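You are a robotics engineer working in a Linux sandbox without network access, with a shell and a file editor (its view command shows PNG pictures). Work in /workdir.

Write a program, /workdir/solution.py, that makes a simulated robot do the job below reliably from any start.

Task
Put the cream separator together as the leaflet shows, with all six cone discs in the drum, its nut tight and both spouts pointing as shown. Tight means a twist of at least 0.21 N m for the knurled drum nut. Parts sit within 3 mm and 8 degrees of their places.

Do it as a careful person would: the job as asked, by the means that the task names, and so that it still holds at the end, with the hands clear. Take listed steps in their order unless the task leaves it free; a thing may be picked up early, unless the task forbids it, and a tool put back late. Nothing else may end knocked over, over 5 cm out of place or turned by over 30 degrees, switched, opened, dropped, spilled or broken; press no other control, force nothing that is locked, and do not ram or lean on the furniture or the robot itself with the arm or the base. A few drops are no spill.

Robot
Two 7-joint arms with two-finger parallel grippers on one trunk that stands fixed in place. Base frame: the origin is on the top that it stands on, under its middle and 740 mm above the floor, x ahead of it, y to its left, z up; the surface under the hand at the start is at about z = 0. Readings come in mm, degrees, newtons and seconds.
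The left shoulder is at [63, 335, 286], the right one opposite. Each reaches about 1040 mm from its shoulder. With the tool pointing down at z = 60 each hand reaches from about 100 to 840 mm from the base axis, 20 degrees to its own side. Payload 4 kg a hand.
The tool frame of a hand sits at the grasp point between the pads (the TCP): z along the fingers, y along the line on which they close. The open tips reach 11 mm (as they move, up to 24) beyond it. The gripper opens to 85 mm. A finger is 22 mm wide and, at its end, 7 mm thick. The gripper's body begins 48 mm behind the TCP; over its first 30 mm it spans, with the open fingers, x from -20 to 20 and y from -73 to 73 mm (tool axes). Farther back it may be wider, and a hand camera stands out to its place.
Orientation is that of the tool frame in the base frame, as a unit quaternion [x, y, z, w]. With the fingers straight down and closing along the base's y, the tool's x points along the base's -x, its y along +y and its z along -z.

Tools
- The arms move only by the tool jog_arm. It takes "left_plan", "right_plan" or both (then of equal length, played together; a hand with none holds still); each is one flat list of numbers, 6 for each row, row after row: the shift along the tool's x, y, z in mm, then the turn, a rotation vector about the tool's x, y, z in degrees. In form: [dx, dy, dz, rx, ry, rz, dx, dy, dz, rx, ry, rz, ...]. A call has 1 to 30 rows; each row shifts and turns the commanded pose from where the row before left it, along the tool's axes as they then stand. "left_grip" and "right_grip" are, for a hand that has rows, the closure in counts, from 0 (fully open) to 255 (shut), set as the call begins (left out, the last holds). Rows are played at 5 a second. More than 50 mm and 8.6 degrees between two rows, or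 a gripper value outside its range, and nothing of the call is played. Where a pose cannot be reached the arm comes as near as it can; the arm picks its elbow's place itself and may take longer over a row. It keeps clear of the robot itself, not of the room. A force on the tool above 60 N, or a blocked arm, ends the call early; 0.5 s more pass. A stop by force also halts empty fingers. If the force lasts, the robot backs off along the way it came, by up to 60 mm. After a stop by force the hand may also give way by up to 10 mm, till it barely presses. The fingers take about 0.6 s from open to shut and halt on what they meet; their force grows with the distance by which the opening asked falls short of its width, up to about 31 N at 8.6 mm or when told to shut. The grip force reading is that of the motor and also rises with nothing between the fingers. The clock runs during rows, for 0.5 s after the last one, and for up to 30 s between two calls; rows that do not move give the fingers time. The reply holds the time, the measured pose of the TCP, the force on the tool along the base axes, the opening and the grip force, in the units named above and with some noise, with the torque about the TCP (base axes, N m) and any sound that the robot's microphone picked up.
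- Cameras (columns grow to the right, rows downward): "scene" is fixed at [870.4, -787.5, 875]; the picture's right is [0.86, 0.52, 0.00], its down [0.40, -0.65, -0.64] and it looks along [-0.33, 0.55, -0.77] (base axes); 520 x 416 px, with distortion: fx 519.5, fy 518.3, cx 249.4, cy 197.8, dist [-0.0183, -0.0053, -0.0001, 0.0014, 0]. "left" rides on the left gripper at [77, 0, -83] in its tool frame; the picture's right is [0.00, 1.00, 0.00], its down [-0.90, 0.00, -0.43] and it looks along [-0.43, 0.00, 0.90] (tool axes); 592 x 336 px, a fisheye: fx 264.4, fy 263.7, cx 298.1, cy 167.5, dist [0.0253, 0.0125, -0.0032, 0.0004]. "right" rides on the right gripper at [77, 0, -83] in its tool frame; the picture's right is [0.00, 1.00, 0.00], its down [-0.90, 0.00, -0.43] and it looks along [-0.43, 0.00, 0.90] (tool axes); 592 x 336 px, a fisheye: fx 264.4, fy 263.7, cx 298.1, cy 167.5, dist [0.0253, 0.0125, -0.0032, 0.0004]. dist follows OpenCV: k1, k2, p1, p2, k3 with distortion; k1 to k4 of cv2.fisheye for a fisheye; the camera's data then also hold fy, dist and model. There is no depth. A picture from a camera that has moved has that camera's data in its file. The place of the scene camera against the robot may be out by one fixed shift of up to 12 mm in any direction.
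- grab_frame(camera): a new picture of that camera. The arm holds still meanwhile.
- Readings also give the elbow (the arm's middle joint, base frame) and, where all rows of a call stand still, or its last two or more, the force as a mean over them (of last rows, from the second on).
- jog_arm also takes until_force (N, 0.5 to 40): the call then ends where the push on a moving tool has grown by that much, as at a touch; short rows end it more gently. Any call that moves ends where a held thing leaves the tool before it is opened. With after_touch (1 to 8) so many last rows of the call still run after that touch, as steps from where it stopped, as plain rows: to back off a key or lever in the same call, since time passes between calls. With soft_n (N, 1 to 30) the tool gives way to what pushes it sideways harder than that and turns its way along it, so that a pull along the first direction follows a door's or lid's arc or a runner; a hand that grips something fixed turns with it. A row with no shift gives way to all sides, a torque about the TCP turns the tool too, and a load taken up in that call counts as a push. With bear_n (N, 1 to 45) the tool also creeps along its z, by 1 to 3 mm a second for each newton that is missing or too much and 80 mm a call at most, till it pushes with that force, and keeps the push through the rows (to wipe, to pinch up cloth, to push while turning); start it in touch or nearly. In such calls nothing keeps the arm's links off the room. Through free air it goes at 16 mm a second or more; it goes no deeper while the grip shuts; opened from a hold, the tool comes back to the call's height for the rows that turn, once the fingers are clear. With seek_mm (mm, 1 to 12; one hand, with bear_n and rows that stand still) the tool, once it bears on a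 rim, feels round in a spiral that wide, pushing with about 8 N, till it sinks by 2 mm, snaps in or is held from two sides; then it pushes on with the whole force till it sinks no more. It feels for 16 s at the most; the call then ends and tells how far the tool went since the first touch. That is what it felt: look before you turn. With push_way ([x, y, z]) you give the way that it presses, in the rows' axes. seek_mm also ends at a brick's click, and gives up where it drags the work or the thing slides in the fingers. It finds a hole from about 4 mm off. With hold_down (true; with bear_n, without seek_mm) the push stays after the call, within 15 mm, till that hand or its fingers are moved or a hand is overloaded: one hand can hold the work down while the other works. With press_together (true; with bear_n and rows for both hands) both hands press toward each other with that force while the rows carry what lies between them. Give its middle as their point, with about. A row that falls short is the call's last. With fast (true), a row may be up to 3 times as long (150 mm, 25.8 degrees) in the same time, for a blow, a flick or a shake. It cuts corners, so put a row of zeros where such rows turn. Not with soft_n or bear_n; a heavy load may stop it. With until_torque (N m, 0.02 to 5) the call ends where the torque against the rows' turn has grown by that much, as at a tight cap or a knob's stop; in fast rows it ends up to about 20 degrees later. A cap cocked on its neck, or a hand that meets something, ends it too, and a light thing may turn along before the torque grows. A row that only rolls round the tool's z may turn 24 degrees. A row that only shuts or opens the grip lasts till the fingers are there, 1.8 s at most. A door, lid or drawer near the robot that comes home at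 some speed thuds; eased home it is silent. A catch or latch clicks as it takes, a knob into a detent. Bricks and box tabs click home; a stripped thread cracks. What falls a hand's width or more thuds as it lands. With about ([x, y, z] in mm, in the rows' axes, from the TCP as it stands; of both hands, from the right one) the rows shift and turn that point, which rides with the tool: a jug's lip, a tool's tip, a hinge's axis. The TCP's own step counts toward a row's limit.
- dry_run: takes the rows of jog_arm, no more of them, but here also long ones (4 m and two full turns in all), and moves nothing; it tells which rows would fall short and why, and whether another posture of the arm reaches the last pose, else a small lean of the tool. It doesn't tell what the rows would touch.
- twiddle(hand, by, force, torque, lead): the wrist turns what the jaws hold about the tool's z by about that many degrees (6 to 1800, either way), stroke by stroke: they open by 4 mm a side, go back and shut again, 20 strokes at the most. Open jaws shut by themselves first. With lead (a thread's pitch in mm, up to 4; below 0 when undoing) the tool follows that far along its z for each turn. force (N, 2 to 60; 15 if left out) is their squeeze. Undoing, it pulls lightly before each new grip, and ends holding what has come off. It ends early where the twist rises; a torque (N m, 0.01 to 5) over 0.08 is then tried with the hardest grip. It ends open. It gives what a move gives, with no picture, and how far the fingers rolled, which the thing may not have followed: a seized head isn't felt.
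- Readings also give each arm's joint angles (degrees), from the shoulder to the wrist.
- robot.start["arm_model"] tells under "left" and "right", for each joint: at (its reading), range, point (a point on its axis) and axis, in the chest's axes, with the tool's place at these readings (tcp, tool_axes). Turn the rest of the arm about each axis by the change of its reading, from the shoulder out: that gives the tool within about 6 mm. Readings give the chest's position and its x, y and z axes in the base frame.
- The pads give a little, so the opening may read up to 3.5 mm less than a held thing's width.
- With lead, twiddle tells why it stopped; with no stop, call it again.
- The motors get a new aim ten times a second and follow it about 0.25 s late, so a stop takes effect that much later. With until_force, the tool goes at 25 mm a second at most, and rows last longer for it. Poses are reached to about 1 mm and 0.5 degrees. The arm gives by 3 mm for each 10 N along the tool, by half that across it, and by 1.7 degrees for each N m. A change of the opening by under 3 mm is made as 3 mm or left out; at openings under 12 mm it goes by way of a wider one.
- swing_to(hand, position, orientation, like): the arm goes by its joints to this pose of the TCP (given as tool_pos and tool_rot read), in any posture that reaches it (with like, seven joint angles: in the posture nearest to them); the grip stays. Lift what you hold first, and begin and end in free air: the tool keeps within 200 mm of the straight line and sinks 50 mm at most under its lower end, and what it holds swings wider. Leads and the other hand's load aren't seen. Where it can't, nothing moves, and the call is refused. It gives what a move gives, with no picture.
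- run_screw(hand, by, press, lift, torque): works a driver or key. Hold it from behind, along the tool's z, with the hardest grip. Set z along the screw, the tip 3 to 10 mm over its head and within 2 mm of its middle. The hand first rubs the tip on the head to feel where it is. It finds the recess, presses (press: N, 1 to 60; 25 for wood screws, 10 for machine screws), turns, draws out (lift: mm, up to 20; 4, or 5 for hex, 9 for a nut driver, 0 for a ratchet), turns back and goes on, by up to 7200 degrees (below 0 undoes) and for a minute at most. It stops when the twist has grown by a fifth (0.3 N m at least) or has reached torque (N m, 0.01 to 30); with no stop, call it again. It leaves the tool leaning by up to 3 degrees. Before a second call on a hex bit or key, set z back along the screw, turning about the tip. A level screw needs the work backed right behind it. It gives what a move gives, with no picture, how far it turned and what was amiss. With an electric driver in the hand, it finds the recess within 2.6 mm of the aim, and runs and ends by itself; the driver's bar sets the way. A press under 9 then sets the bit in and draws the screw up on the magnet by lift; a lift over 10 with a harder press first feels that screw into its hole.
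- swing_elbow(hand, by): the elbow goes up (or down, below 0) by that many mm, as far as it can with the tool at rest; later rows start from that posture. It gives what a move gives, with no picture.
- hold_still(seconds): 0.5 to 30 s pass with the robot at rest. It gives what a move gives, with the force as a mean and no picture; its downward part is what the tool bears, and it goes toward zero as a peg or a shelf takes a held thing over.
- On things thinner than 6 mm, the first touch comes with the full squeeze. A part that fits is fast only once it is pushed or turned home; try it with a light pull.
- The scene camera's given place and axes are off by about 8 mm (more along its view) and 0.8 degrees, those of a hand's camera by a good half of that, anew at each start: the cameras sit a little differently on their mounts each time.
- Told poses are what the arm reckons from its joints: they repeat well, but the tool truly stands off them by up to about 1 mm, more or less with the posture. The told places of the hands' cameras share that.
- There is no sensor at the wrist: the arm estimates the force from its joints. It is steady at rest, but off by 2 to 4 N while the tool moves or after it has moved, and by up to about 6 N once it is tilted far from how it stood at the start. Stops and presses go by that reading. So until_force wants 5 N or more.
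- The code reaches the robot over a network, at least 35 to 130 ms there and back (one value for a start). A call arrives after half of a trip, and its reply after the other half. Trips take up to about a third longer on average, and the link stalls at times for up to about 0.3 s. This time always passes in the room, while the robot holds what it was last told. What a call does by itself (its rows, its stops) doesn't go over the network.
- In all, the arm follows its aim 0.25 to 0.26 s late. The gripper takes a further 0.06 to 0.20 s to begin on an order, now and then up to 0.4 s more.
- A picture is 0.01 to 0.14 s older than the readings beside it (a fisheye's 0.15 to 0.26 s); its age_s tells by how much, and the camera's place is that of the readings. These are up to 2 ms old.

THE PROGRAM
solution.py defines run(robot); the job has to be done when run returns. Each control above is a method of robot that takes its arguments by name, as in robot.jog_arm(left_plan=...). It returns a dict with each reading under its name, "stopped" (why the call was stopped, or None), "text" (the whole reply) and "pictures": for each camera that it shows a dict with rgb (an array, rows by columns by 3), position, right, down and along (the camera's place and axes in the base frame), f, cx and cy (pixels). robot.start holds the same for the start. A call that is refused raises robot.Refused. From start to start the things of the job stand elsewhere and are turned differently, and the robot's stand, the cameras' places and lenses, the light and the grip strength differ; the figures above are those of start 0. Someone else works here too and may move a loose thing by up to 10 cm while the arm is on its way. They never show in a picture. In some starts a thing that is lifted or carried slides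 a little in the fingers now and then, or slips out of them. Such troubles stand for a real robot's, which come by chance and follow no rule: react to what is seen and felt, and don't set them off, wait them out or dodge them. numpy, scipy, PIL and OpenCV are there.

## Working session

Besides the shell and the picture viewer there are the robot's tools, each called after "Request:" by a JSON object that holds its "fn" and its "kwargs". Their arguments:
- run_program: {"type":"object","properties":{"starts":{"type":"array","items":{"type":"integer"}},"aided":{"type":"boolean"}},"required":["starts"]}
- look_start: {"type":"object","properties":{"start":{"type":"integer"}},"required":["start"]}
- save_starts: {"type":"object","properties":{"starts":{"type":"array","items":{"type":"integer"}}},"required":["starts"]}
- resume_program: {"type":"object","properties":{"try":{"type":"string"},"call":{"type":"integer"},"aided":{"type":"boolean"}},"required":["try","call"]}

Start 0 reads:
time: 0.0
left_tool_pos: [543.3, 11.9, 305.5]
left_tool_rot: [0.0, 1.0, 0.0, 0.0]
left_force: [0.0, 0.0, 0.0]
left_wrist_torque: [0.0, 0.0, 0.0]
left_opening: 85.3
left_finger_force: 0.0
left_joint angles: [28.6, 39.5, -11.0, 50.5, 6.9, 90.6, 142.9]
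left_elbow: [297.1, 207.0, 611.0]
right_tool_pos: [406.2, -473.7, 324.2]
right_tool_rot: [0.001, 1.0, 0.0, 0.0]
right_force: [0.0, 0.0, 0.0]
right_wrist_torque: [0.0, 0.0, 0.0]
right_opening: 85.3
right_finger_force: 0.0
right_joint angles: [16.3, 11.0, 47.7, 94.3, -8.2, 78.4, -147.5]
right_elbow: [142.8, -313.1, 698.1]
chest position: [-0.1, -0.1, 285.9]
chest axes: [[1.0, -0.0004, 0.0], [0.0004, 1.0, 0.0], [0.0, 0.0, 1.0]]
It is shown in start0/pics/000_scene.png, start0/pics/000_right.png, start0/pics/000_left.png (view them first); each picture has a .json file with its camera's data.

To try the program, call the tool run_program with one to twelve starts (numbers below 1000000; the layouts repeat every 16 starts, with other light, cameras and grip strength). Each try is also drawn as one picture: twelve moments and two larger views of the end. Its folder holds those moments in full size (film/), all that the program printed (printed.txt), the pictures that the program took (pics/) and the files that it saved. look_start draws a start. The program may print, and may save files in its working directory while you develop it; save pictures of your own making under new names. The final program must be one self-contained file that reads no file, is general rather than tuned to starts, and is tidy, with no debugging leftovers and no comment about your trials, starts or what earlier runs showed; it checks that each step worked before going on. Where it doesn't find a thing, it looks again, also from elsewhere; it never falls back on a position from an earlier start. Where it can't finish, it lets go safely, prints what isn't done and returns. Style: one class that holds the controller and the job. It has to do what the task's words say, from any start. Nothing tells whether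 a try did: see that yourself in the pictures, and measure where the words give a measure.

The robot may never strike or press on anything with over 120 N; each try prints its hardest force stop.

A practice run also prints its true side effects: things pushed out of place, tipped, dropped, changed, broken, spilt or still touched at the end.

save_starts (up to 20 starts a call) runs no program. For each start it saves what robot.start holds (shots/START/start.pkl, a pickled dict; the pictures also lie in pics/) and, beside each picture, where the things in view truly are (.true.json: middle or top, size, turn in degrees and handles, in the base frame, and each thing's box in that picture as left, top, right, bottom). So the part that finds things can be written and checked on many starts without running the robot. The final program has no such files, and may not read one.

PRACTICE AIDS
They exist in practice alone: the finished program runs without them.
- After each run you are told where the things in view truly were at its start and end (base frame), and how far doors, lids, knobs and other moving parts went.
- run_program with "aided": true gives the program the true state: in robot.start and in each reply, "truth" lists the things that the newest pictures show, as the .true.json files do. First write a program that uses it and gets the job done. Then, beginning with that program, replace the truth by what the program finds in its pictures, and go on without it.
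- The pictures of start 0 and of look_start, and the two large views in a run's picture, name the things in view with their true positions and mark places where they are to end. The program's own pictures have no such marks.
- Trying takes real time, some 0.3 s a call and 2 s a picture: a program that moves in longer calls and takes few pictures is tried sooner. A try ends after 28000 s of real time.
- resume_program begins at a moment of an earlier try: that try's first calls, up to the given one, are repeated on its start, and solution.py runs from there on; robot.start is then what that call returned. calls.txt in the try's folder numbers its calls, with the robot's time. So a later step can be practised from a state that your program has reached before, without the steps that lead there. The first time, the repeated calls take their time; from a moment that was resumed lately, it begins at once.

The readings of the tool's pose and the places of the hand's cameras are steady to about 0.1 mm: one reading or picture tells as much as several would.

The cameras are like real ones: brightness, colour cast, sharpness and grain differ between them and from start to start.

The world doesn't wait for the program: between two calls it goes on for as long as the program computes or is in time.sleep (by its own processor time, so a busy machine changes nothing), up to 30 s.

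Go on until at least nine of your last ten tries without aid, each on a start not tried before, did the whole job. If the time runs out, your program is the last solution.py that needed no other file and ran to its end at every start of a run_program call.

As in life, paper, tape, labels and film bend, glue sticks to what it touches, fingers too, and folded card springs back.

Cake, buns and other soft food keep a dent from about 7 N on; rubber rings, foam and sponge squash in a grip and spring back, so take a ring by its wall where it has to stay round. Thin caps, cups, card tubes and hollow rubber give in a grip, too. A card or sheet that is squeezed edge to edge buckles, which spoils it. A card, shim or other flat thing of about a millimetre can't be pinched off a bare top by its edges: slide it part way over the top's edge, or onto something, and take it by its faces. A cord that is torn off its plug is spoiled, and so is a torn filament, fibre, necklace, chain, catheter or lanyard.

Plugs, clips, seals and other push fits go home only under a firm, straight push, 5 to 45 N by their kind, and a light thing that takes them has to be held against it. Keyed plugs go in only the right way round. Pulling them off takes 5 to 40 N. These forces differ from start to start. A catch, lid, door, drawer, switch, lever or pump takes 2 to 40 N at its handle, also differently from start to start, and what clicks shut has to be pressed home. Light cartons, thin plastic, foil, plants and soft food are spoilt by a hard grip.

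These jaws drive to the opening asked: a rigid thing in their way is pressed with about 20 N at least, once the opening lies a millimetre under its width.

```bash
cd /workdir; ls -laR . | head -50; cat start0/pics/*.json; nproc; python3 -c "import cv2, scipy, numpy; print(cv2.__version__, scipy.__version__, numpy.__version__)"
```

```text
.:
total 16
drwxr-xr-x  4 agent agent 4096 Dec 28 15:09 .
drwxr-xr-x 22 root  root  4096 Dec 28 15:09 ..
drwxr-xr-x  2 agent agent 4096 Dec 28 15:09 pics
drwxr-xr-x  3 agent agent 4096 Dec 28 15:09 start0

./pics:
total 8
drwxr-xr-x 2 agent agent 4096 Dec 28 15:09 .
drwxr-xr-x 4 agent agent 4096 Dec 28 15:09 ..

./start0:
total 12
drwxr-xr-x 3 agent agent 4096 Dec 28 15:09 .
drwxr-xr-x 4 agent agent 4096 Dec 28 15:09 ..
drwxr-xr-x 2 agent agent 4096 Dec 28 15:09 pics

./start0/pics:
total 1080
drwxr-xr-x 2 agent agent   4096 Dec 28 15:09 .
drwxr-xr-x 3 agent agent   4096 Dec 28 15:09 ..
-rw-r--r-- 1 agent agent    267 Jan  1  1970 000_left.json
-rw-r--r-- 1 agent agent 342869 Jan  1  1970 000_left.png
-rw-r--r-- 1 agent agent    271 Jan  1  1970 000_right.json
-rw-r--r-- 1 agent agent 329420 Jan  1  1970 000_right.png
-rw-r--r-- 1 agent agent    273 Jan  1  1970 000_scene.json
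-rw-r--r-- 1 agent agent 409554 Jan  1  1970 000_scene.png
{"position": [467.1, 11.2, 388.2], "right": [-0.0004, 1.0, 0.0002], "down": [0.9027, 0.0003, 0.4303], "along": [0.4303, 0.0003, -0.9027], "f": 264.4, "cx": 298.1, "cy": 167.5, "fy": 263.7, "dist": [0.0253, 0.0125, -0.0032, 0.0004], "model": "fisheye", "age_s": 0.157}{"position": [329.7, -473.0, 407.3], "right": [0.0003, 1.0, -0.0003], "down": [0.9022, -0.0002, 0.4313], "along": [0.4313, -0.0003, -0.9022], "f": 264.4, "cx": 298.1, "cy": 167.5, "fy": 263.7, "dist": [0.0253, 0.0125, -0.0032, 0.0004], "model": "fisheye", "age_s": 0.187}{"position": [870.4, -787.5, 875.0], "right": [0.8552, 0.5183, 0.0], "down": [0.3965, -0.6542, -0.644], "along": [-0.3338, 0.5508, -0.765], "f": 519.5, "cx": 249.4, "cy": 197.8, "fy": 518.3, "dist": [-0.0183, -0.0053, -0.0001, 0.0014, 0], "model": "radial", "age_s": 0.105}2
4.12.0 1.16.1 2.3.5
```

View /workdir/start0/pics/000_scene.png

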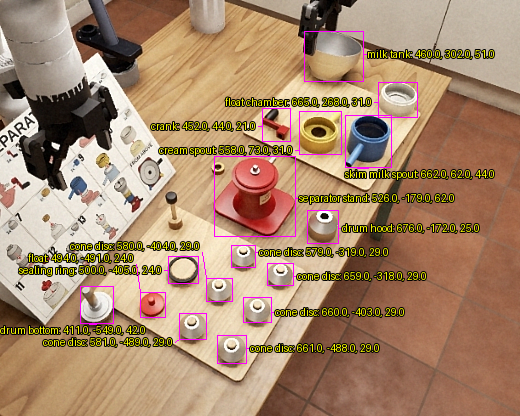

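View /workdir/start0/pics/000_right.png

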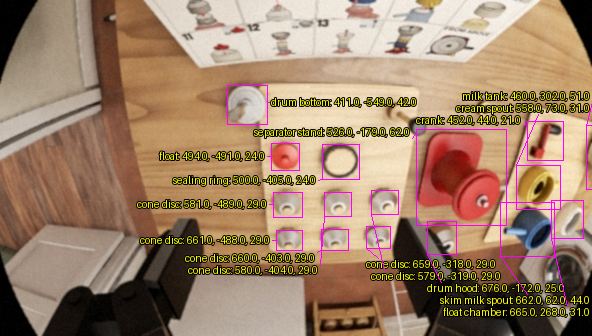

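View /workdir/start0/pics/000_left.png

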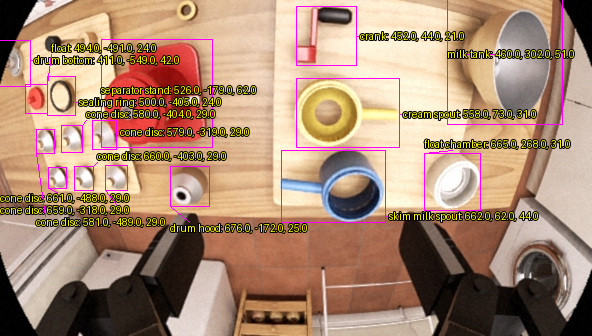

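Request:
{"fn": "save_starts", "kwargs": {"starts": [0,1,2,3,4,5,6,7,8,9,10,11,12,13,14,15]}}

```text
shots/0: start.pkl, pics/000_scene.true.json, pics/000_right.true.json, pics/000_left.true.json
shots/1: start.pkl, pics/000_scene.true.json, pics/000_right.true.json, pics/000_left.true.json
shots/2: start.pkl, pics/000_scene.true.json, pics/000_right.true.json, pics/000_left.true.json
shots/3: start.pkl, pics/000_scene.true.json, pics/000_right.true.json, pics/000_left.true.json
shots/4: start.pkl, pics/000_scene.true.json, pics/000_right.true.json, pics/000_left.true.json
shots/5: start.pkl, pics/000_scene.true.json, pics/000_right.true.json, pics/000_left.true.json
shots/6: start.pkl, pics/000_scene.true.json, pics/000_right.true.json, pics/000_left.true.json
shots/7: start.pkl, pics/000_scene.true.json, pics/000_right.true.json, pics/000_left.true.json
shots/8: start.pkl, pics/000_scene.true.json, pics/000_right.true.json, pics/000_left.true.json
shots/9: start.pkl, pics/000_scene.true.json, pics/000_right.true.json, pics/000_left.true.json
shots/10: start.pkl, pics/000_scene.true.json, pics/000_right.true.json, pics/000_left.true.json
shots/11: start.pkl, pics/000_scene.true.json, pics/000_right.true.json, pics/000_left.true.json
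shots/12: start.pkl, pics/000_scene.true.json, pics/000_right.true.json, pics/000_left.true.json
shots/13: start.pkl, pics/000_scene.true.json, pics/000_right.true.json, pics/000_left.true.json
shots/14: start.pkl, pics/000_scene.true.json, pics/000_right.true.json, pics/000_left.true.json
shots/15: start.pkl, pics/000_scene.true.json, pics/000_right.true.json, pics/000_left.true.json
```

```bash
cd /workdir; ls -R shots | head -40
```

```text
shots:
0
1
10
11
12
13
14
15
2
3
4
5
6
7
8
9

shots/0:
pics
start.pkl

shots/0/pics:
000_left.json
000_left.png
000_left.true.json
000_right.json
000_right.png
000_right.true.json
000_scene.json
000_scene.png
000_scene.true.json

shots/1:
pics
start.pkl

shots/1/pics:
000_left.json
000_left.png
```

```bash
cd /workdir; cat shots/0/pics/000_scene.true.json; echo; python3 -c "
import pickle
s=pickle.load(open('shots/0/start.pkl','rb'))
for k,v in s.items():
    if k!='pictures': print(k,v)
for k,v in s['pictures'].items(): print(k,{a:b for a,b in v.items() if a!='rgb'})
"
```

```text
{"time_s": 0.0, "things": [{"name": "separator stand", "centre": [526.0, -179.0, 62.0], "size": [142.0, 150.0, 124.0], "yaw": 91.0, "tilt": 0, "foot_top_z": [0.0, 124.0], "box": [214, 156, 295, 236]}, {"name": "crank", "centre": [452.0, 44.0, 21.0], "size": [69.0, 22.0, 76.0], "yaw": 87.0, "tilt": 90, "foot_top_z": [10.0, 32.0], "box": [262, 108, 290, 141]}, {"name": "drum bottom", "centre": [411.0, -549.0, 42.0], "size": [58.0, 58.0, 83.0], "yaw": 146.0, "tilt": 4, "foot_top_z": [-2.0, 87.0], "box": [80, 286, 113, 323]}, {"name": "sealing ring", "centre": [500.0, -405.0, 24.0], "size": [58.0, 58.0, 4.0], "yaw": 91.0, "tilt": 0, "foot_top_z": [22.0, 26.0], "box": [168, 256, 198, 283]}, {"name": "cone disc", "centre": [661.0, -488.0, 29.0], "size": [48.0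, 48.0, 16.0], "yaw": 91.0, "tilt": 0, "foot_top_z": [21.0, 37.0], "box": [217, 335, 246, 363]}, {"name": "cone disc", "centre": [660.0, -403.0, 29.0], "size": [48.0, 48.0, 16.0], "yaw": 91.0, "tilt": 0, "foot_top_z": [21.0, 37.0], "box": [243, 297, 271, 322]}, {"name": "cone disc", "centre": [659.0, -318.0, 29.0], "size": [48.0, 48.0, 16.0], "yaw": 91.0, "tilt": 0, "foot_top_z": [21.0, 37.0], "box": [267, 263, 293, 285]}, {"name": "cone disc", "centre": [581.0, -489.0, 29.0], "size": [48.0, 48.0, 16.0], "yaw": 91.0, "tilt": 0, "foot_top_z": [21.0, 37.0], "box": [179, 313, 206, 339]}, {"name": "cone disc", "centre": [580.0, -404.0, 29.0], "size": [48.0, 48.0, 16.0], "yaw": 91.0, "tilt": 0, "foot_top_z": [21.0, 37.0], "box": [206, 278, 232, 301]}, {"name": "cone disc", "centre": [579.0, -319.0, 29.0], "size": [48.0, 48.0, 16.0], "yaw": 91.0, "tilt": 0, "foot_top_z": [21.0, 37.0], "box": [231, 245, 255, 267]}, {"name": "drum hood", "centre": [676.0, -172.0, 25.0], "size": [58.0, 58.0, 49.0], "yaw": 36.0, "tilt": 0, "foot_top_z": [0.0, 49.0], "box": [307, 210, 338, 243]}, {"name": "skim milk spout", "centre": [662.0, 62.0, 44.0], "size": [114.0, 125.0, 68.0], "yaw": 37.0, "tilt": 0, "foot_top_z": [10.0, 78.0], "box": [345, 115, 391, 167]}, {"name": "cream spout", "centre": [558.0, 73.0, 31.0], "size": [114.0, 125.0, 42.0], "yaw": 137.0, "tilt": 0, "foot_top_z": [10.0, 52.0], "box": [299, 111, 341, 154]}, {"name": "float chamber", "centre": [665.0, 268.0, 31.0], "size": [87.0, 87.0, 42.0], "yaw": 156.0, "tilt": 0, "foot_top_z": [10.0, 52.0], "box": [378, 82, 417, 117]}, {"name": "float", "centre": [494.0, -491.0, 24.0], "size": [44.0, 44.0, 28.0], "yaw": 74.0, "tilt": 0, "foot_top_z": [10.0, 38.0], "box": [140, 292, 165, 317]}, {"name": "milk tank", "centre": [460.0, 302.0,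 51.0], "size": [148.0, 144.0, 85.0], "yaw": -130.0, "tilt": 12, "foot_top_z": [-12.0, 114.0], "box": [304, 31, 363, 81]}]}
stopped None
text time: 0.0
left_tool_pos: [543.3, 11.9, 305.5]
left_tool_rot: [0.0, 1.0, 0.0, 0.0]
left_force: [0.0, 0.0, 0.0]
left_wrist_torque: [0.0, 0.0, 0.0]
left_opening: 85.3
left_finger_force: 0.0
left_joint angles: [28.6, 39.5, -11.0, 50.5, 6.9, 90.6, 142.9]
left_elbow: [297.1, 207.0, 611.0]
right_tool_pos: [406.2, -473.7, 324.2]
right_tool_rot: [0.001, 1.0, 0.0, 0.0]
right_force: [0.0, 0.0, 0.0]
right_wrist_torque: [0.0, 0.0, 0.0]
right_opening: 85.3
right_finger_force: 0.0
right_joint angles: [16.3, 11.0, 47.7, 94.3, -8.2, 78.4, -147.5]
right_elbow: [142.8, -313.1, 698.1]
chest position: [-0.1, -0.1, 285.9]
chest axes: [[1.0, -0.0004, 0.0], [0.0004, 1.0, 0.0], [0.0, 0.0, 1.0]]
time 0.0
left_tool_pos [543.3, 11.9, 305.5]
left_tool_rot [0.0, 1.0, 0.0, 0.0]
left_force [0.0, 0.0, 0.0]
left_wrist_torque [0.0, 0.0, 0.0]
left_opening 85.3
left_finger_force 0.0
left_joint angles [28.6, 39.5, -11.0, 50.5, 6.9, 90.6, 142.9]
left_elbow [297.1, 207.0, 611.0]
right_tool_pos [406.2, -473.7, 324.2]
right_tool_rot [0.001, 1.0, 0.0, 0.0]
right_force [0.0, 0.0, 0.0]
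right_wrist_torque [0.0, 0.0, 0.0]
right_opening 85.3
right_finger_force 0.0
right_joint angles [16.3, 11.0, 47.7, 94.3, -8.2, 78.4, -147.5]
right_elbow [142.8, -313.1, 698.1]
chest position [-0.1, -0.1, 285.9]
chest axes [[1.0, -0.0004, 0.0], [0.0004, 1.0, 0.0], [0.0, 0.0, 1.0]]
arm_model {'left': {'at': [28.62, 39.49, -11.0, 50.5, 6.93, 90.57, 142.92], 'range': [[-175.0, 175.0], [-126.0, 126.0], [-175.0, 175.0], [2.0, 145.0], [-175.0, 175.0], [-117.0, 117.0], [-175.0, 175.0]], 'point': [[60.0, 330.0, -128.3], [62.6, 334.7, 0.0], [183.1, 276.2, 162.4], [296.7, 207.1, 325.5], [459.1, 76.4, 328.3], [543.5, 12.3, 329.2], [543.2, 12.2, 161.8]], 'axis': [[0.0, 0.0, -1.0], [0.479, 0.8778, 0.0], [0.5582, -0.3046, 0.7718], [0.5995, 0.7911, -0.1214], [0.7977, -0.603, 0.0093], [0.6031, 0.7977, -0.0006], [-0.0009, -0.0001, -1.0]], 'slides': [False, False, False, False, False, False, False], 'tcp': [543.1, 12.2, 19.7], 'tool_axes': [[-1.0, 0.0002, 0.0009], [0.0002, 1.0, -0.0001], [-0.0009, -0.0001, -1.0]]}, 'right': {'at': [16.32, 10.95, 47.73, 94.31, -8.24, 78.35, -147.47], 'range': [[-175.0, 175.0], [-126.0, 126.0], [-175.0, 175.0], [2.0, 145.0], [-175.0, 175.0], [-117.0, 117.0], [-175.0, 175.0]], 'point': [[60.0, -330.0, -128.3], [61.5, -335.2, 0.0], [101.7, -330.0, 206.6], [143.3, -313.4, 412.2], [318.6, -417.9, 369.4], [406.1, -473.5, 348.1], [406.3, -473.5, 180.6]], 'axis': [[0.0, 0.0, 1.0], [-0.281, 0.9597, 0.0], [-0.1823, -0.0534, -0.9818], [0.5082, 0.8497, -0.1406], [-0.8256, 0.5271, 0.2013], [0.5381, 0.8429, -0.0002], [-0.0005, 0.0006, 1.0]], 'slides': [False, False, False, False, False, False, False], 'tcp': [406.4, -473.6, 38.6], 'tool_axes': [[-1.0, 0.0005, -0.0005], [0.0005, 1.0, -0.0006], [0.0005, -0.0006, -1.0]]}}
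scene {'position': array([ 870.4, -787.5,  875. ]), 'right': array([0.8552, 0.5183, 0.    ]), 'down': array([ 0.3965, -0.6542, -0.644 ]), 'along': array([-0.3338,  0.5508, -0.765 ]), 'f': 519.5, 'cx': 249.4, 'cy': 197.8, 'fy': 518.3, 'dist': array([-0.0183, -0.0053, -0.0001,  0.0014,  0.    ]), 'model': 'radial', 'age_s': 0.105}
right {'position': array([ 329.7, -473. ,  407.3]), 'right': array([ 3.e-04,  1.e+00, -3.e-04]), 'down': array([ 9.022e-01, -2.000e-04,  4.313e-01]), 'along': array([ 4.313e-01, -3.000e-04, -9.022e-01]), 'f': 264.4, 'cx': 298.1, 'cy': 167.5, 'fy': 263.7, 'dist': array([ 0.0253,  0.0125, -0.0032,  0.0004]), 'model': 'fisheye', 'age_s': 0.187}
left {'position': array([467.1,  11.2, 388.2]), 'right': array([-4.e-04,  1.e+00,  2.e-04]), 'down': array([9.027e-01, 3.000e-04, 4.303e-01]), 'along': array([ 4.303e-01,  3.000e-04, -9.027e-01]), 'f': 264.4, 'cx': 298.1, 'cy': 167.5, 'fy': 263.7, 'dist': array([ 0.0253,  0.0125, -0.0032,  0.0004]), 'model': 'fisheye', 'age_s': 0.157}
```

```bash
cd /workdir; mkdir -p v; python3 -c "
import cv2, numpy as np
ims=[cv2.imread(f'shots/{i}/pics/000_scene.png') for i in range(16)]
cv2.imwrite('v/a.png',np.vstack([np.hstack(ims[r*3:r*3+3]) for r in range(3)]))
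cv2.imwrite('v/b.png',cv2.resize(ims[0],None,fx=3,fy=3,interpolation=cv2.INTER_CUBIC))
"
```

```text
(no output)
```

View /workdir/v/a.png

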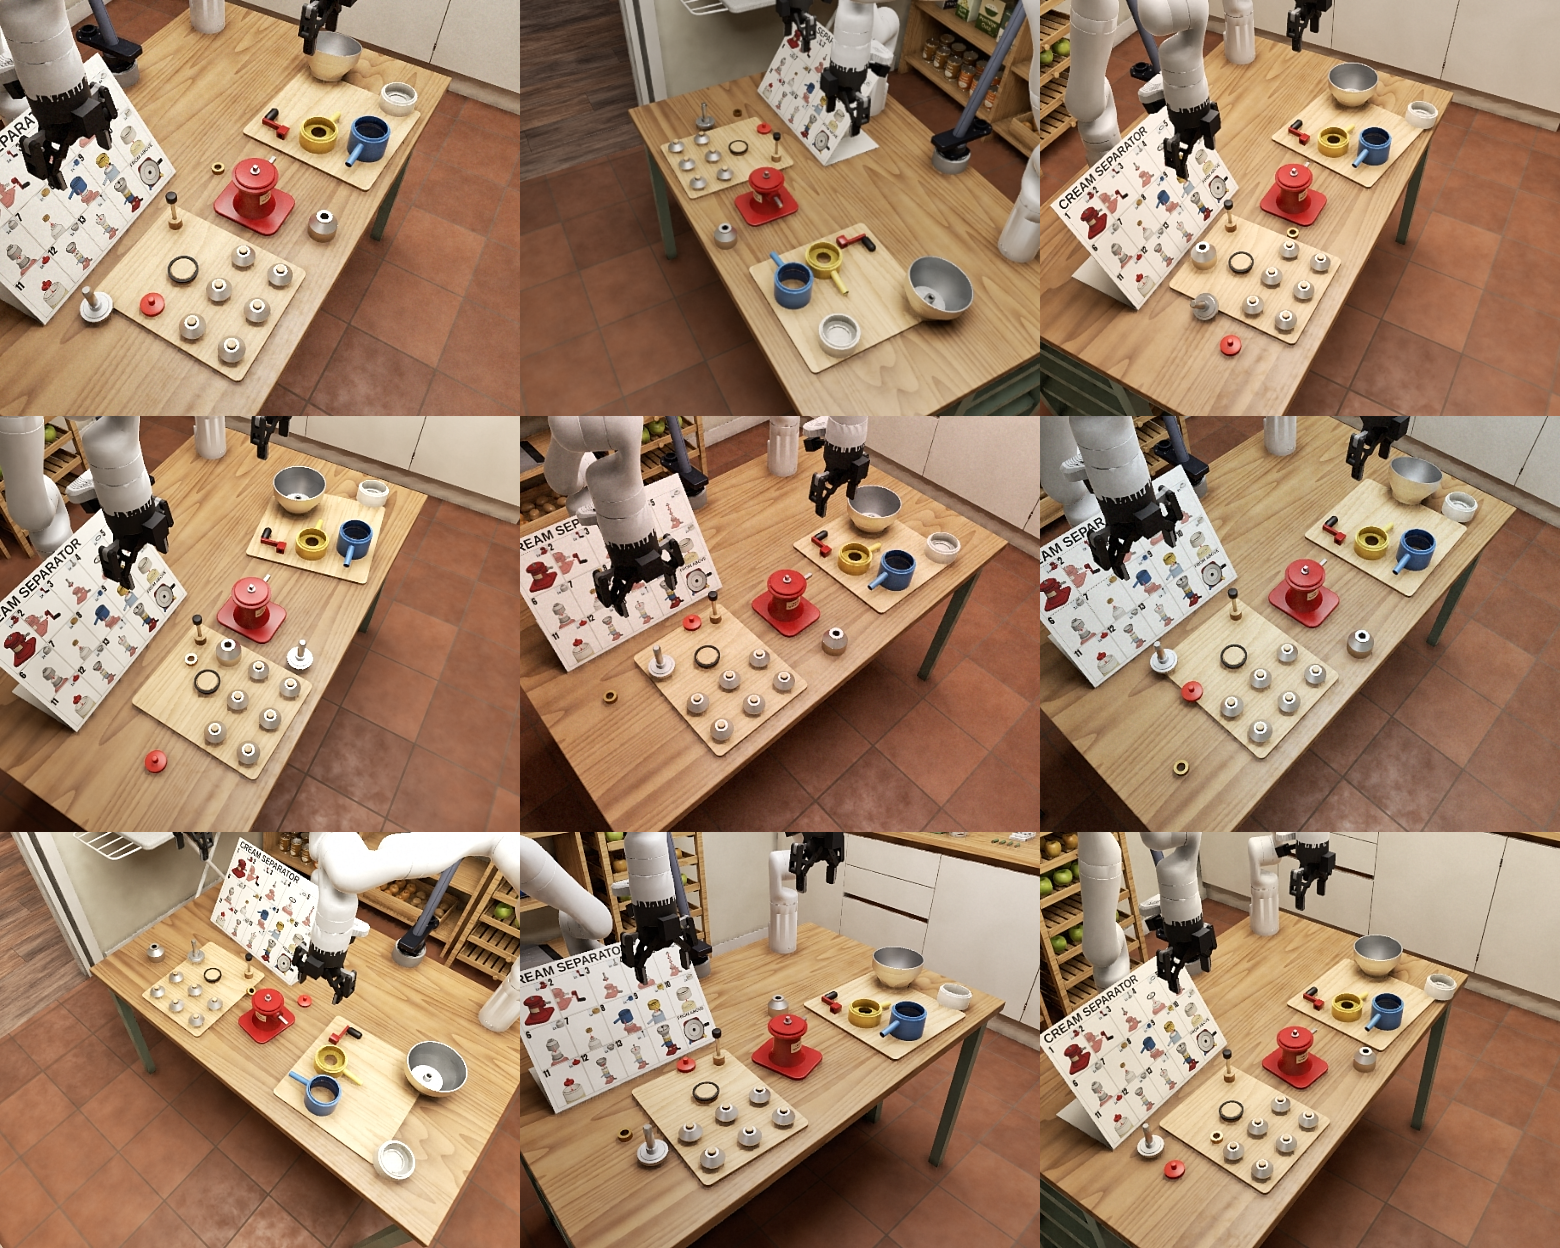

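View /workdir/v/b.png

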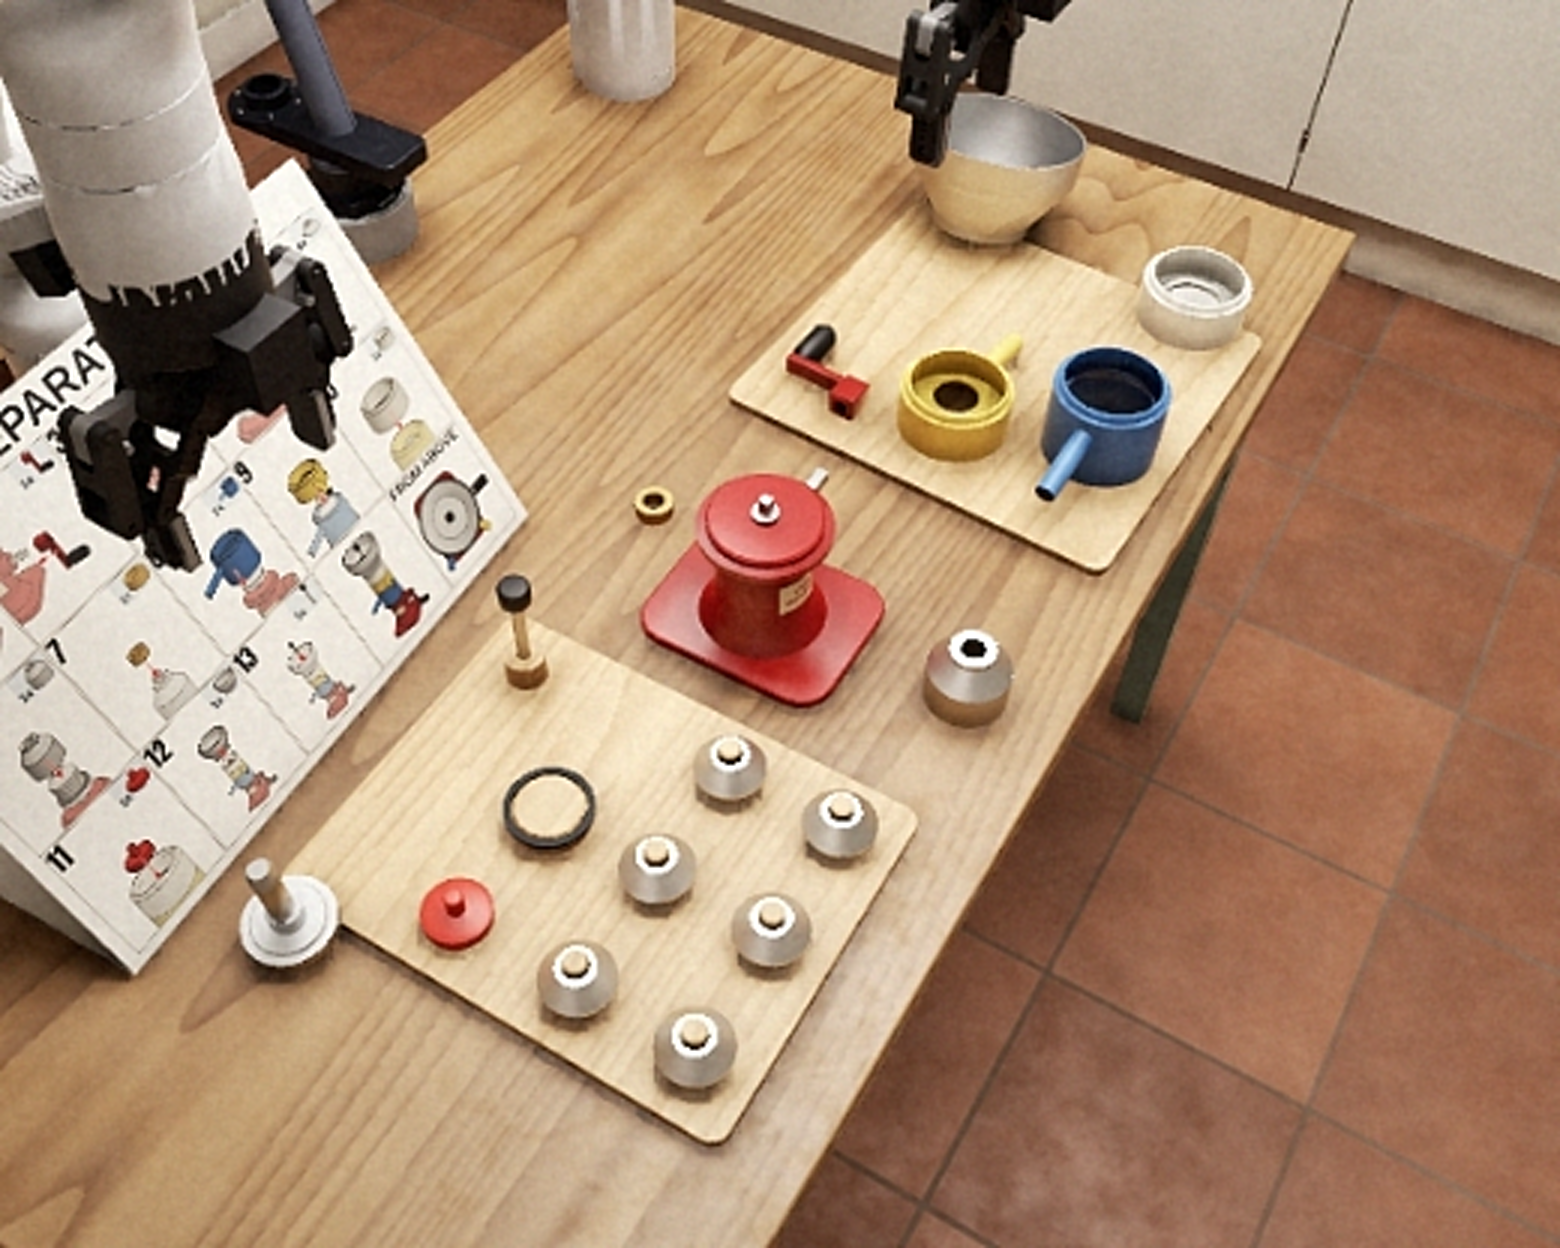

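```bash
cd /workdir; cat > tab.py <<'E'
import json,pickle,sys,collections
T=collections.defaultdict(list)
for i in range(16):
    seen={}
    for c in ['scene','right','left']:
        for t in json.load(open(f'shots/{i}/pics/000_{c}.true.json'))['things']:
            seen[(t['name'],tuple(t.get('centre',t.get('top'))))]=t
    first=True
    for (n,c),t in seen.items():
        if n=='cone disc':
            if not first: continue
            first=False
        T[n].append((i,[int(x) for x in c],int(t['yaw']),t['tilt'],[int(x) for x in t['size']]))
    s=pickle.load(open(f'shots/{i}/start.pkl','rb'))
    print(i,s['left_tool_pos'],s['right_tool_pos'],s['pictures']['scene']['position'],s['pictures']['scene']['f'],s['pictures']['left']['f'],s['pictures']['left']['rgb'].shape,s['chest position'])
for n,l in T.items():
    print(n,l[0][4], set(tuple(x[4]) for x in l))
    print('   ',' '.join(f"{x[0]}:{x[1]} y{x[2]} t{x[3]};" for x in l))
E
python3 tab.py
```

```text
0 [543.3, 11.9, 305.5] [406.2, -473.7, 324.2] [ 870.4 -787.5  875. ] 519.5 264.4 (336, 592, 3) [-0.1, -0.1, 285.9]
1 [454.3, 72.9, 363.4] [368.0, -275.7, 349.6] [1036.4  861.1 1098.3] 569.6 264.4 (336, 592, 3) [-0.1, -0.1, 286.0]
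2 [459.8, -13.3, 372.4] [438.6, -439.4, 334.4] [  958.9 -1051.9  1082.7] 569.6 264.4 (336, 592, 3) [-0.0, 0.0, 285.7]
3 [459.8, -12.0, 368.6] [429.3, -403.1, 357.6] [ 830.6 -754.4  936.7] 461.6 264.4 (336, 592, 3) [0.0, 0.2, 286.0]
4 [542.8, 25.2, 286.8] [529.8, -423.5, 309.4] [1059.2 -627.   892.7] 476.6 264.4 (336, 592, 3) [0.0, 0.0, 285.7]
5 [539.6, 64.9, 327.6] [442.8, -407.5, 370.2] [ 946.9 -642.1  925.1] 477.8 264.4 (336, 592, 3) [-0.1, -0.1, 285.7]
6 [543.0, -22.9, 294.6] [438.8, -527.4, 377.1] [1062.8  240.6  977.4] 395.1 264.4 (336, 592, 3) [-0.0, 0.0, 285.8]
7 [456.4, 57.3, 383.6] [433.2, -328.6, 293.4] [1156.  -700.8  725.5] 466.9 264.4 (336, 592, 3) [0.0, 0.0, 285.9]
8 [460.0, -9.5, 383.7] [421.0, -396.6, 360.5] [ 1129.4 -1065.2  1035.4] 569.6 264.4 (336, 592, 3) [0.2, 0.0, 285.9]
9 [459.3, 3.7, 383.7] [431.6, -470.5, 328.4] [ 966.6 -665.7 1085. ] 473.1 264.4 (336, 592, 3) [-0.2, -0.0, 285.8]
10 [543.4, 11.9, 316.6] [452.6, -422.7, 383.9] [ 907.4 -916.3 1214.1] 569.6 264.4 (336, 592, 3) [0.0, 0.1, 285.9]
11 [539.1, 70.7, 311.6] [373.2, -269.1, 369.8] [ 852.3 -707.3  943.8] 445.8 264.4 (336, 592, 3) [-0.1, 0.2, 286.1]
12 [443.6, 123.6, 313.9] [389.3, -245.3, 371.0] [804.1 731.1 866.6] 355.4 264.4 (336, 592, 3) [0.0, -0.1, 285.8]
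13 [455.3, -63.5, 365.3] [385.3, -383.1, 299.8] [1144.2 -828.6  682.3] 473.1 264.4 (336, 592, 3) [-0.2, 0.0, 285.6]
14 [543.7, -23.7, 279.3] [354.7, -292.1, 359.7] [1170.  -726.4  733.7] 497.0 264.4 (336, 592, 3) [0.0, 0.0, 285.9]
15 [537.0, 89.0, 309.9] [359.2, -286.9, 336.8] [ 949.  -758.7  805. ] 504.7 264.4 (336, 592, 3) [-0.1, -0.3, 285.9]
separator stand [142, 150, 124] {(142, 150, 124)}
    0:[526, -179, 62] y91 t0; 1:[550, -74, 62] y89 t0; 2:[520, -175, 62] y90 t0; 3:[511, -180, 62] y89 t0; 4:[520, -75, 62] y90 t0; 5:[509, -79, 62] y93 t0; 6:[523, -171, 62] y81 t0; 7:[520, -76, 62] y104 t0; 8:[537, -175, 62] y83 t0; 9:[517, -174, 62] y95 t0; 10:[520, -75, 62] y90 t0; 11:[520, -75, 62] y90 t0; 12:[529, 26, 62] y86 t0; 13:[520, -175, 62] y90 t0; 14:[518, -127, 62] y96 t0; 15:[530, -76, 62] y91 t0;
crank [69, 22, 76] {(69, 22, 76)}
    0:[452, 44, 21] y87 t90; 1:[422, 150, 21] y90 t90; 2:[421, 56, 21] y80 t90; 3:[442, 52, 21] y101 t90; 4:[423, 149, 21] y88 t90; 5:[431, 138, 21] y92 t90; 6:[425, 33, 21] y92 t90; 7:[442, 171, 21] y88 t90; 8:[435, 71, 21] y86 t90; 9:[461, 61, 21] y89 t90; 10:[429, 168, 21] y84 t90; 11:[453, 138, 21] y93 t90; 12:[430, 251, 21] y90 t90; 13:[434, 34, 21] y92 t90; 14:[435, 108, 21] y83 t90; 15:[441, 132, 21] y91 t90;
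drum bottom [58, 58, 83] {(58, 58, 83)}
    0:[411, -549, 42] y146 t4; 1:[558, -480, 42] y-127 t0; 2:[496, -570, 44] y-130 t31; 3:[668, -244, 42] y-31 t0; 4:[471, -413, 52] y47 t0; 5:[401, -429, 52] y8 t0; 6:[484, -522, 52] y-19 t0; 7:[569, -479, 42] y50 t0; 8:[422, -587, 42] y158 t0; 9:[497, -504, 52] y86 t0; 10:[512, -469, 42] y102 t0; 11:[545, -500, 42] y56 t0; 12:[574, -398, 42] y-52 t0; 13:[512, -603, 42] y-6 t0; 14:[626, -534, 42] y-5 t0; 15:[681, -448, 42] y-178 t0;
sealing ring [58, 58, 4] {(58, 58, 4)}
    0:[500, -405, 24] y91 t0; 1:[523, -315, 24] y90 t0; 2:[505, -420, 24] y90 t0; 3:[520, -403, 24] y88 t0; 4:[515, -321, 24] y90 t0; 5:[505, -320, 24] y90 t0; 6:[508, -421, 24] y91 t0; 7:[507, -311, 24] y87 t0; 8:[508, -410, 24] y88 t0; 9:[503, -420, 24] y86 t0; 10:[502, -312, 24] y89 t0; 11:[505, -320, 24] y90 t0; 12:[505, -220, 24] y90 t0; 13:[503, -447, 24] y96 t0; 14:[502, -350, 24] y89 t0; 15:[509, -300, 24] y93 t0;
cone disc [48, 48, 16] {(48, 48, 16)}
    0:[661, -488, 29] y91 t0; 1:[683, -401, 29] y90 t0; 2:[665, -505, 29] y90 t0; 3:[677, -494, 29] y88 t0; 4:[676, -406, 29] y90 t0; 5:[665, -405, 29] y90 t0; 6:[670, -502, 29] y91 t0; 7:[662, -406, 29] y87 t0; 8:[666, -499, 29] y88 t0; 9:[657, -516, 29] y86 t0; 10:[661, -400, 29] y89 t0; 11:[665, -405, 29] y90 t0; 12:[665, -305, 29] y90 t0; 13:[671, -515, 29] y96 t0; 14:[661, -436, 29] y89 t0; 15:[673, -377, 29] y93 t0;
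drum hood [58, 58, 49] {(58, 58, 49)}
    0:[676, -172, 25] y36 t0; 1:[696, -22, 25] y45 t0; 2:[422, -446, 35] y23 t0; 3:[523, -318, 35] y88 t0; 4:[673, -75, 25] y31 t0; 5:[691, -108, 25] y127 t0; 6:[561, -638, 25] y35 t0; 7:[356, 37, 25] y137 t0; 8:[679, -77, 25] y128 t0; 9:[509, -335, 35] y86 t0; 10:[676, -90, 25] y121 t0; 11:[505, -235, 35] y90 t0; 12:[364, 94, 25] y24 t0; 13:[686, -139, 25] y-30 t0; 14:[655, -55, 25] y144 t0; 15:[505, -215, 35] y93 t0;
skim milk spout [114, 125, 68] {(114, 125, 68)}
    0:[662, 62, 44] y37 t0; 1:[631, 178, 44] y40 t0; 2:[632, 48, 44] y30 t0; 3:[643, 118, 44] y51 t0; 4:[632, 171, 44] y38 t0; 5:[638, 174, 44] y42 t0; 6:[632, 70, 44] y42 t0; 7:[652, 190, 44] y38 t0; 8:[645, 82, 44] y36 t0; 9:[670, 87, 44] y39 t0; 10:[640, 174, 44] y34 t0; 11:[696, -83, 34] y-133 t0; 12:[639, 279, 44] y40 t0; 13:[642, 68, 44] y42 t0; 14:[646, 112, 44] y33 t0; 15:[650, 165, 44] y41 t0;
cream spout [114, 125, 42] {(114, 125, 42)}
    0:[558, 73, 31] y137 t0; 1:[526, 184, 31] y140 t0; 2:[529, 72, 31] y130 t0; 3:[538, 104, 31] y151 t0; 4:[527, 180, 31] y138 t0; 5:[533, 175, 31] y142 t0; 6:[527, 71, 31] y142 t0; 7:[547, 201, 31] y138 t0; 8:[541, 97, 31] y136 t0; 9:[566, 94, 31] y139 t0; 10:[536, 190, 31] y134 t0; 11:[556, 177, 31] y143 t0; 12:[534, 285, 31] y140 t0; 13:[537, 71, 31] y142 t0; 14:[543, 130, 31] y133 t0; 15:[545, 169, 31] y141 t0;
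float chamber [87, 87, 42] {(87, 87, 42)}
    0:[665, 268, 31] y156 t0; 1:[601, 351, 31] y-105 t0; 2:[700, 283, 27] y91 t8; 3:[606, 360, 27] y111 t9; 4:[653, 369, 31] y-144 t0; 5:[632, 433, 26] y9 t7; 6:[647, 316, 27] y11 t8; 7:[654, 438, 27] y12 t8; 8:[713, 323, 26] y-91 t7; 9:[707, 335, 27] y86 t8; 10:[621, 381, 31] y175 t0; 11:[712, 273, 31] y-62 t0; 12:[680, 492, 28] y-143 t9; 13:[683, 230, 31] y77 t0; 14:[627, 319, 31] y-99 t0; 15:[650, 352, 31] y23 t0;
float [44, 44, 28] {(44, 44, 28)}
    0:[494, -491, 24] y74 t0; 1:[415, -364, 24] y-144 t0; 2:[588, -604, 14] y74 t0; 3:[523, -599, 14] y124 t0; 4:[410, -288, 24] y84 t0; 5:[498, -436, 24] y54 t0; 6:[388, -141, 14] y142 t0; 7:[397, -291, 24] y-55 t0; 8:[505, -600, 14] y-81 t0; 9:[417, -527, 24] y-154 t0; 10:[597, -486, 14] y27 t0; 11:[429, -481, 14] y57 t0; 12:[455, -382, 14] y14 t0; 13:[649, -255, 14] y-116 t0; 14:[437, -549, 14] y-179 t0; 15:[357, 18, 14] y-101 t0;
milk tank [148, 144, 85] {(148, 144, 85)}
    0:[460, 302, 51] y-130 t12; 1:[367, 368, 50] y2 t12; 2:[483, 271, 53] y172 t0; 3:[430, 218, 53] y101 t0; 4:[446, 314, 53] y88 t0; 5:[491, 398, 51] y5 t12; 6:[396, 271, 53] y-57 t0; 7:[478, 401, 53] y86 t0; 8:[503, 311, 53] y-126 t0; 9:[560, 333, 49] y172 t9; 10:[467, 393, 53] y-117 t0; 11:[509, 418, 48] y122 t8; 12:[477, 480, 53] y8 t0; 13:[383, 280, 49] y-129 t9; 14:[446, 362, 51] y-58 t13; 15:[487, 412, 48] y-103 t8;
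```

```bash
cd /workdir; mkdir -p dev; cat > dev/base.py <<'E'
import numpy as np, cv2, pickle
from scipy.spatial.transform import Rotation as Rot

def down(yaw):
    """Fingers down; yaw = direction of the tool's x (the camera's side) in the base frame."""
    c, s = np.cos(np.radians(yaw)), np.sin(np.radians(yaw))
    return np.array([[c, s, 0], [s, -c, 0], [0, 0, -1.0]])

def rot(axis, deg):
    a = np.asarray(axis, float)
    return Rot.from_rotvec(a / np.linalg.norm(a) * np.radians(deg)).as_matrix()

class B:
    def __init__(s, robot):
        s.r = robot; s.last = robot.start; s.n = 0
        s.cmd = {h: s.pose(h) for h in ('left', 'right')}
    def pose(s, h):
        return np.array(s.last[h + '_tool_pos'], float), Rot.from_quat(s.last[h + '_tool_rot']).as_matrix()
    def rows(s, h, targets, step=45, turn=8):
        p, R = s.cmd[h]; out = []
        for q, Q in targets:
            q = np.array(q, float); Q = R if Q is None else Q
            rv = Rot.from_matrix(R.T @ Q).as_rotvec()
            n = max(1, int(np.ceil(max(np.linalg.norm(q - p) / step, np.degrees(np.linalg.norm(rv)) / turn))))
            d = (q - p) / n; dR = Rot.from_rotvec(rv / n).as_matrix()
            for i in range(n):
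                out.append(np.r_[R.T @ d, np.degrees(rv / n)]); R = R @ dR
            p, R = q, Q
        s.cmd[h] = (p, R)
        return out
    def move(s, h, p, R=None, grip=None, step=45, turn=8, still=0, **kw):
        rows = s.rows(h, [(p, R)], step, turn) + [np.zeros(6)] * still
        for i in range(0, len(rows), 30):
            a = {h + '_plan': [float(x) for x in np.ravel(rows[i:i + 30])]}
            if grip is not None: a[h + '_grip'] = int(grip)
            s.last = s.r.jog_arm(**a, **kw)
            if s.last['stopped']:
                print('STOP', s.last['stopped']); s.cmd[h] = s.pose(h); break
        return s.last
    def show(s, h, tag=''):
        L = s.last
        print(tag, 't', L['time'], 'pos', L[h + '_tool_pos'], 'cmd', s.cmd[h][0].round(1), 'F', L[h + '_force'], 'T', L[h + '_wrist_torque'], 'open', L[h + '_opening'], L[h + '_finger_force'], 'q', L[h + '_joint angles'])
    def pic(s, cam, name):
        L = s.r.grab_frame(camera=cam)
        P = L['pictures'][cam]
        pickle.dump(dict(pic=P, truth=L.get('truth'), read={k: v for k, v in s.last.items() if k not in ('pictures', 'truth')}), open(name + '.pkl', 'wb'))
        return P
    def campose(s, target, dist, yaw, pitch):
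        """tool pose whose camera looks at target from dist; camera sits toward yaw, pitch = angle from vertical"""
        R = down(yaw) @ rot([0, 1, 0], 25.5 - pitch)
        al = R @ np.array([-0.4305, 0, 0.9026])
        c = np.array(target, float) - al * dist
        return c - R @ np.array([77, 0, -83.]), R
E
cat > dev/e1.py <<'E'
def run(robot):
    b = B(robot)
    print([ (t['name'],t) for t in robot.start['truth'] if 'cone' not in t['name']])
    p, R = b.pose('right')
    b.move('right', [480, -400, 330], down(90)); b.show('right')
    print(b.last['text']); print(b.last.keys(), b.last['pictures'].keys())
    if abs(b.last['right_joint angles'][6]) > 170:
        b.cmd['right'] = b.pose('right')
        b.move('right', [480, -400, 330], down(270)); b.show('right')
    b.move('right', [480, -400, 330], down(0)); b.show('right')
    b.move('right', *b.campose([230, -400, 130], 380, 0, 50), still=2); b.show('right')
    b.pic('right', 'leaf0')
    print(robot.grab_frame(camera='scene')['text'])
E
cat dev/base.py dev/e1.py > solution.py
```

```text
(no output)
```

Request:
{"fn": "run_program", "kwargs": {"starts": [0], "aided": true}}

```text
start 0: the program ran to its end; ended at 12 s after 6 calls; force stops 0; side effects: none; picture: runs/002_start0/film.png
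truly, at the start (base frame, mm): separator stand middle [526.0, -179.0, 62.0], turned 91.0 degrees; crank middle [452.0, 44.0, 21.0], turned 87.0 degrees; drum bottom middle [411.0, -549.0, 42.0], turned 146.0 degrees; sealing ring middle [500.0, -405.0, 24.0], turned 91.0 degrees; cone disc middle [661.0, -488.0, 29.0], turned 91.0 degrees; cone disc middle [660.0, -403.0, 29.0], turned 91.0 degrees; cone disc middle [659.0, -318.0, 29.0], turned 91.0 degrees; cone disc middle [581.0, -489.0, 29.0], turned 91.0 degrees; cone disc middle [580.0, -404.0, 29.0], turned 91.0 degrees; cone disc middle [579.0, -319.0, 29.0], turned 91.0 degrees; drum hood middle [676.0, -172.0, 25.0], turned 36.0 degrees; skim milk spout middle [662.0, 62.0, 44.0], turned 37.0 degrees; cream spout middle [558.0, 73.0, 31.0], turned 137.0 degrees; float chamber middle [665.0, 268.0, 31.0], turned 156.0 degrees; float middle [494.0, -491.0, 24.0], turned 74.0 degrees; milk tank middle [460.0, 302.0, 51.0], turned -130.0 degrees
truly, at the end (base frame, mm): separator stand middle [526.0, -179.0, 62.0], turned 91.0 degrees; crank middle [452.0, 44.0, 21.0], turned 87.0 degrees; drum bottom middle [411.0, -549.0, 42.0], turned 146.0 degrees; sealing ring middle [500.0, -405.0, 24.0], turned 91.0 degrees; cone disc middle [661.0, -488.0, 29.0], turned 91.0 degrees; cone disc middle [660.0, -403.0, 29.0], turned 91.0 degrees; cone disc middle [659.0, -318.0, 29.0], turned 91.0 degrees; cone disc middle [581.0, -489.0, 29.0], turned 91.0 degrees; cone disc middle [580.0, -404.0, 29.0], turned 91.0 degrees; cone disc middle [579.0, -319.0, 29.0], turned 91.0 degrees; drum hood middle [676.0, -172.0, 25.0], turned 36.0 degrees; skim milk spout middle [662.0, 62.0, 44.0], turned 37.0 degrees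; cream spout middle [558.0, 73.0, 31.0], turned 137.0 degrees; float chamber middle [665.0, 268.0, 31.0], turned 156.0 degrees; float middle [494.0, -491.0, 24.0], turned 74.0 degrees; milk tank middle [460.0, 302.0, 51.0], turned -130.0 degrees
at chamber', 'centre': [665.0, 268.0, 31.0], 'size': [87.0, 87.0, 42.0], 'yaw': 156.0, 'tilt': 0, 'foot_top_z': [10.0, 52.0]}), ('float', {'name': 'float', 'centre': [494.0, -491.0, 24.0], 'size': [44.0, 44.0, 28.0], 'yaw': 74.0, 'tilt': 0, 'foot_top_z': [10.0, 38.0]}), ('milk tank', {'name': 'milk tank', 'centre': [460.0, 302.0, 51.0], 'size': [148.0, 144.0, 85.0], 'yaw': -130.0, 'tilt': 12, 'foot_top_z': [-12.0, 114.0]})]
 t 2.8 pos [461.7, -417.6, 328.2] cmd [ 480. -400.  330.] F [0.7, -0.2, 0.0] T [0.03, 0.02, 0.11] open 85.3 0.0 q [32.1, 59.3, 121.4, 88.1, -56.1, 117.5, -175.3]
time: 2.8
left_tool_pos: [543.4, 12.0, 305.6]
left_tool_rot: [0.0, 1.0, 0.0, 0.0]
left_force: [0.7, -0.2, -0.2]
left_wrist_torque: [0.04, 0.11, 0.0]
left_opening: 85.3
left_finger_force: 0.0
left_joint angles: [28.6, 39.5, -11.0, 50.5, 6.9, 90.6, 142.9]
left_elbow: [297.1, 207.0, 611.0]
right_tool_pos: [461.7, -417.6, 328.2]
right_tool_rot: [0.564, 0.826, 0.0, 0.002]
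right_force: [0.7, -0.2, 0.0]
right_wrist_torque: [0.03, 0.02, 0.11]
right_opening: 85.3
right_finger_force: 0.0
right_joint angles: [32.1, 59.3, 121.4, 88.1, -56.1, 117.5, -175.3]
right_elbow: [376.9, -149.1, 495.8]
right hand out of reach, approached as far as the arm can: row 10 (row 10: joint 6, 7 at its end (1 is at the shoulder); short by 8.0 mm and 6.0 degrees)
right joints allow a turn about the tool's z of: [0.0, -360.0]
chest position: [-0.1, -0.1, 285.9]
chest axes: [[1.0, 0.0001, 0.0], [-0.0001, 1.0, 0.0], [0.0, 0.0, 1.0]]
dict_keys(['stopped', 'text', 'time', 'left_tool_pos', 'left_tool_rot', 'left_force', 'left_wrist_torque', 'left_opening', 'left_finger_force', 'left_joint angles', 'left_elbow', 'right_tool_pos', 'right_tool_rot', 'right_force', 'right_wrist_torque', 'right_opening', 'right_finger_force', 'right_joint angles', 'right_elbow', 'right hand out of reach, approached as far as the arm can', "right joints allow a turn about the tool's z of", 'chest position', 'chest axes', 'truth', 'pictures']) dict_keys([])
 t 7.4 pos [480.2, -400.0, 330.1] cmd [ 480. -400.  330.] F [0.7, -1.2, 0.1] T [0.2, -0.09, 0.27] open 85.3 0.0 q [37.9, 28.8, 77.0, 84.8, -27.9, 88.5, -51.7]
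 t 10.3 pos [479.9, -399.6, 330.2] cmd [ 480. -400.  330.] F [0.5, -0.8, -0.8] T [0.17, -0.13, 0.13] open 85.3 0.0 q [27.0, 20.3, 53.0, 84.6, -16.3, 83.3, 26.4]
 t 12.1 pos [416.8, -399.9, 331.5] cmd [ 416.6 -400.   330.7] F [-0.6, -0.3, -1.7] T [0.11, -0.17, 0.1] open 85.3 0.1 q [20.7, 30.4, 50.3, 75.5, -11.5, 106.1, 28.9]
taken
```

```bash
cd /workdir; ls -R runs/002_start0; cat runs/002_start0/calls.txt | cut -c1-200; python3 -c "
import pickle,cv2,glob
for f in glob.glob('runs/002_start0/**/*.pkl',recursive=True):
    d=pickle.load(open(f,'rb')); print(f)
    cv2.imwrite('v/a.png',cv2.resize(d['pic']['rgb'][:,:,::-1],None,fx=3,fy=3,interpolation=cv2.INTER_CUBIC))
"
```

```text
runs/002_start0:
calls.txt
film
film.png
leaf0.pkl
pics
printed.txt
solution.py

runs/002_start0/film:
00_0s.png
01_0s.png
02_7s.png
03_7s.png
04_7s.png
05_7s.png
06_12s.png
07_12s.png
08_12s.png
09_12s.png
10_12s.png
11_12s.png

runs/002_start0/pics:
000_left.json
000_left.png
000_right.json
000_right.png
000_scene.json
000_scene.png
006_right.json
006_right.png
007_scene.json
007_scene.png
1 2.8 s jog_arm
2 7.4 s jog_arm
3 10.3 s jog_arm
4 12.1 s jog_arm
5 12.2 s grab_frame
6 12.3 s grab_frame
runs/002_start0/leaf0.pkl
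```

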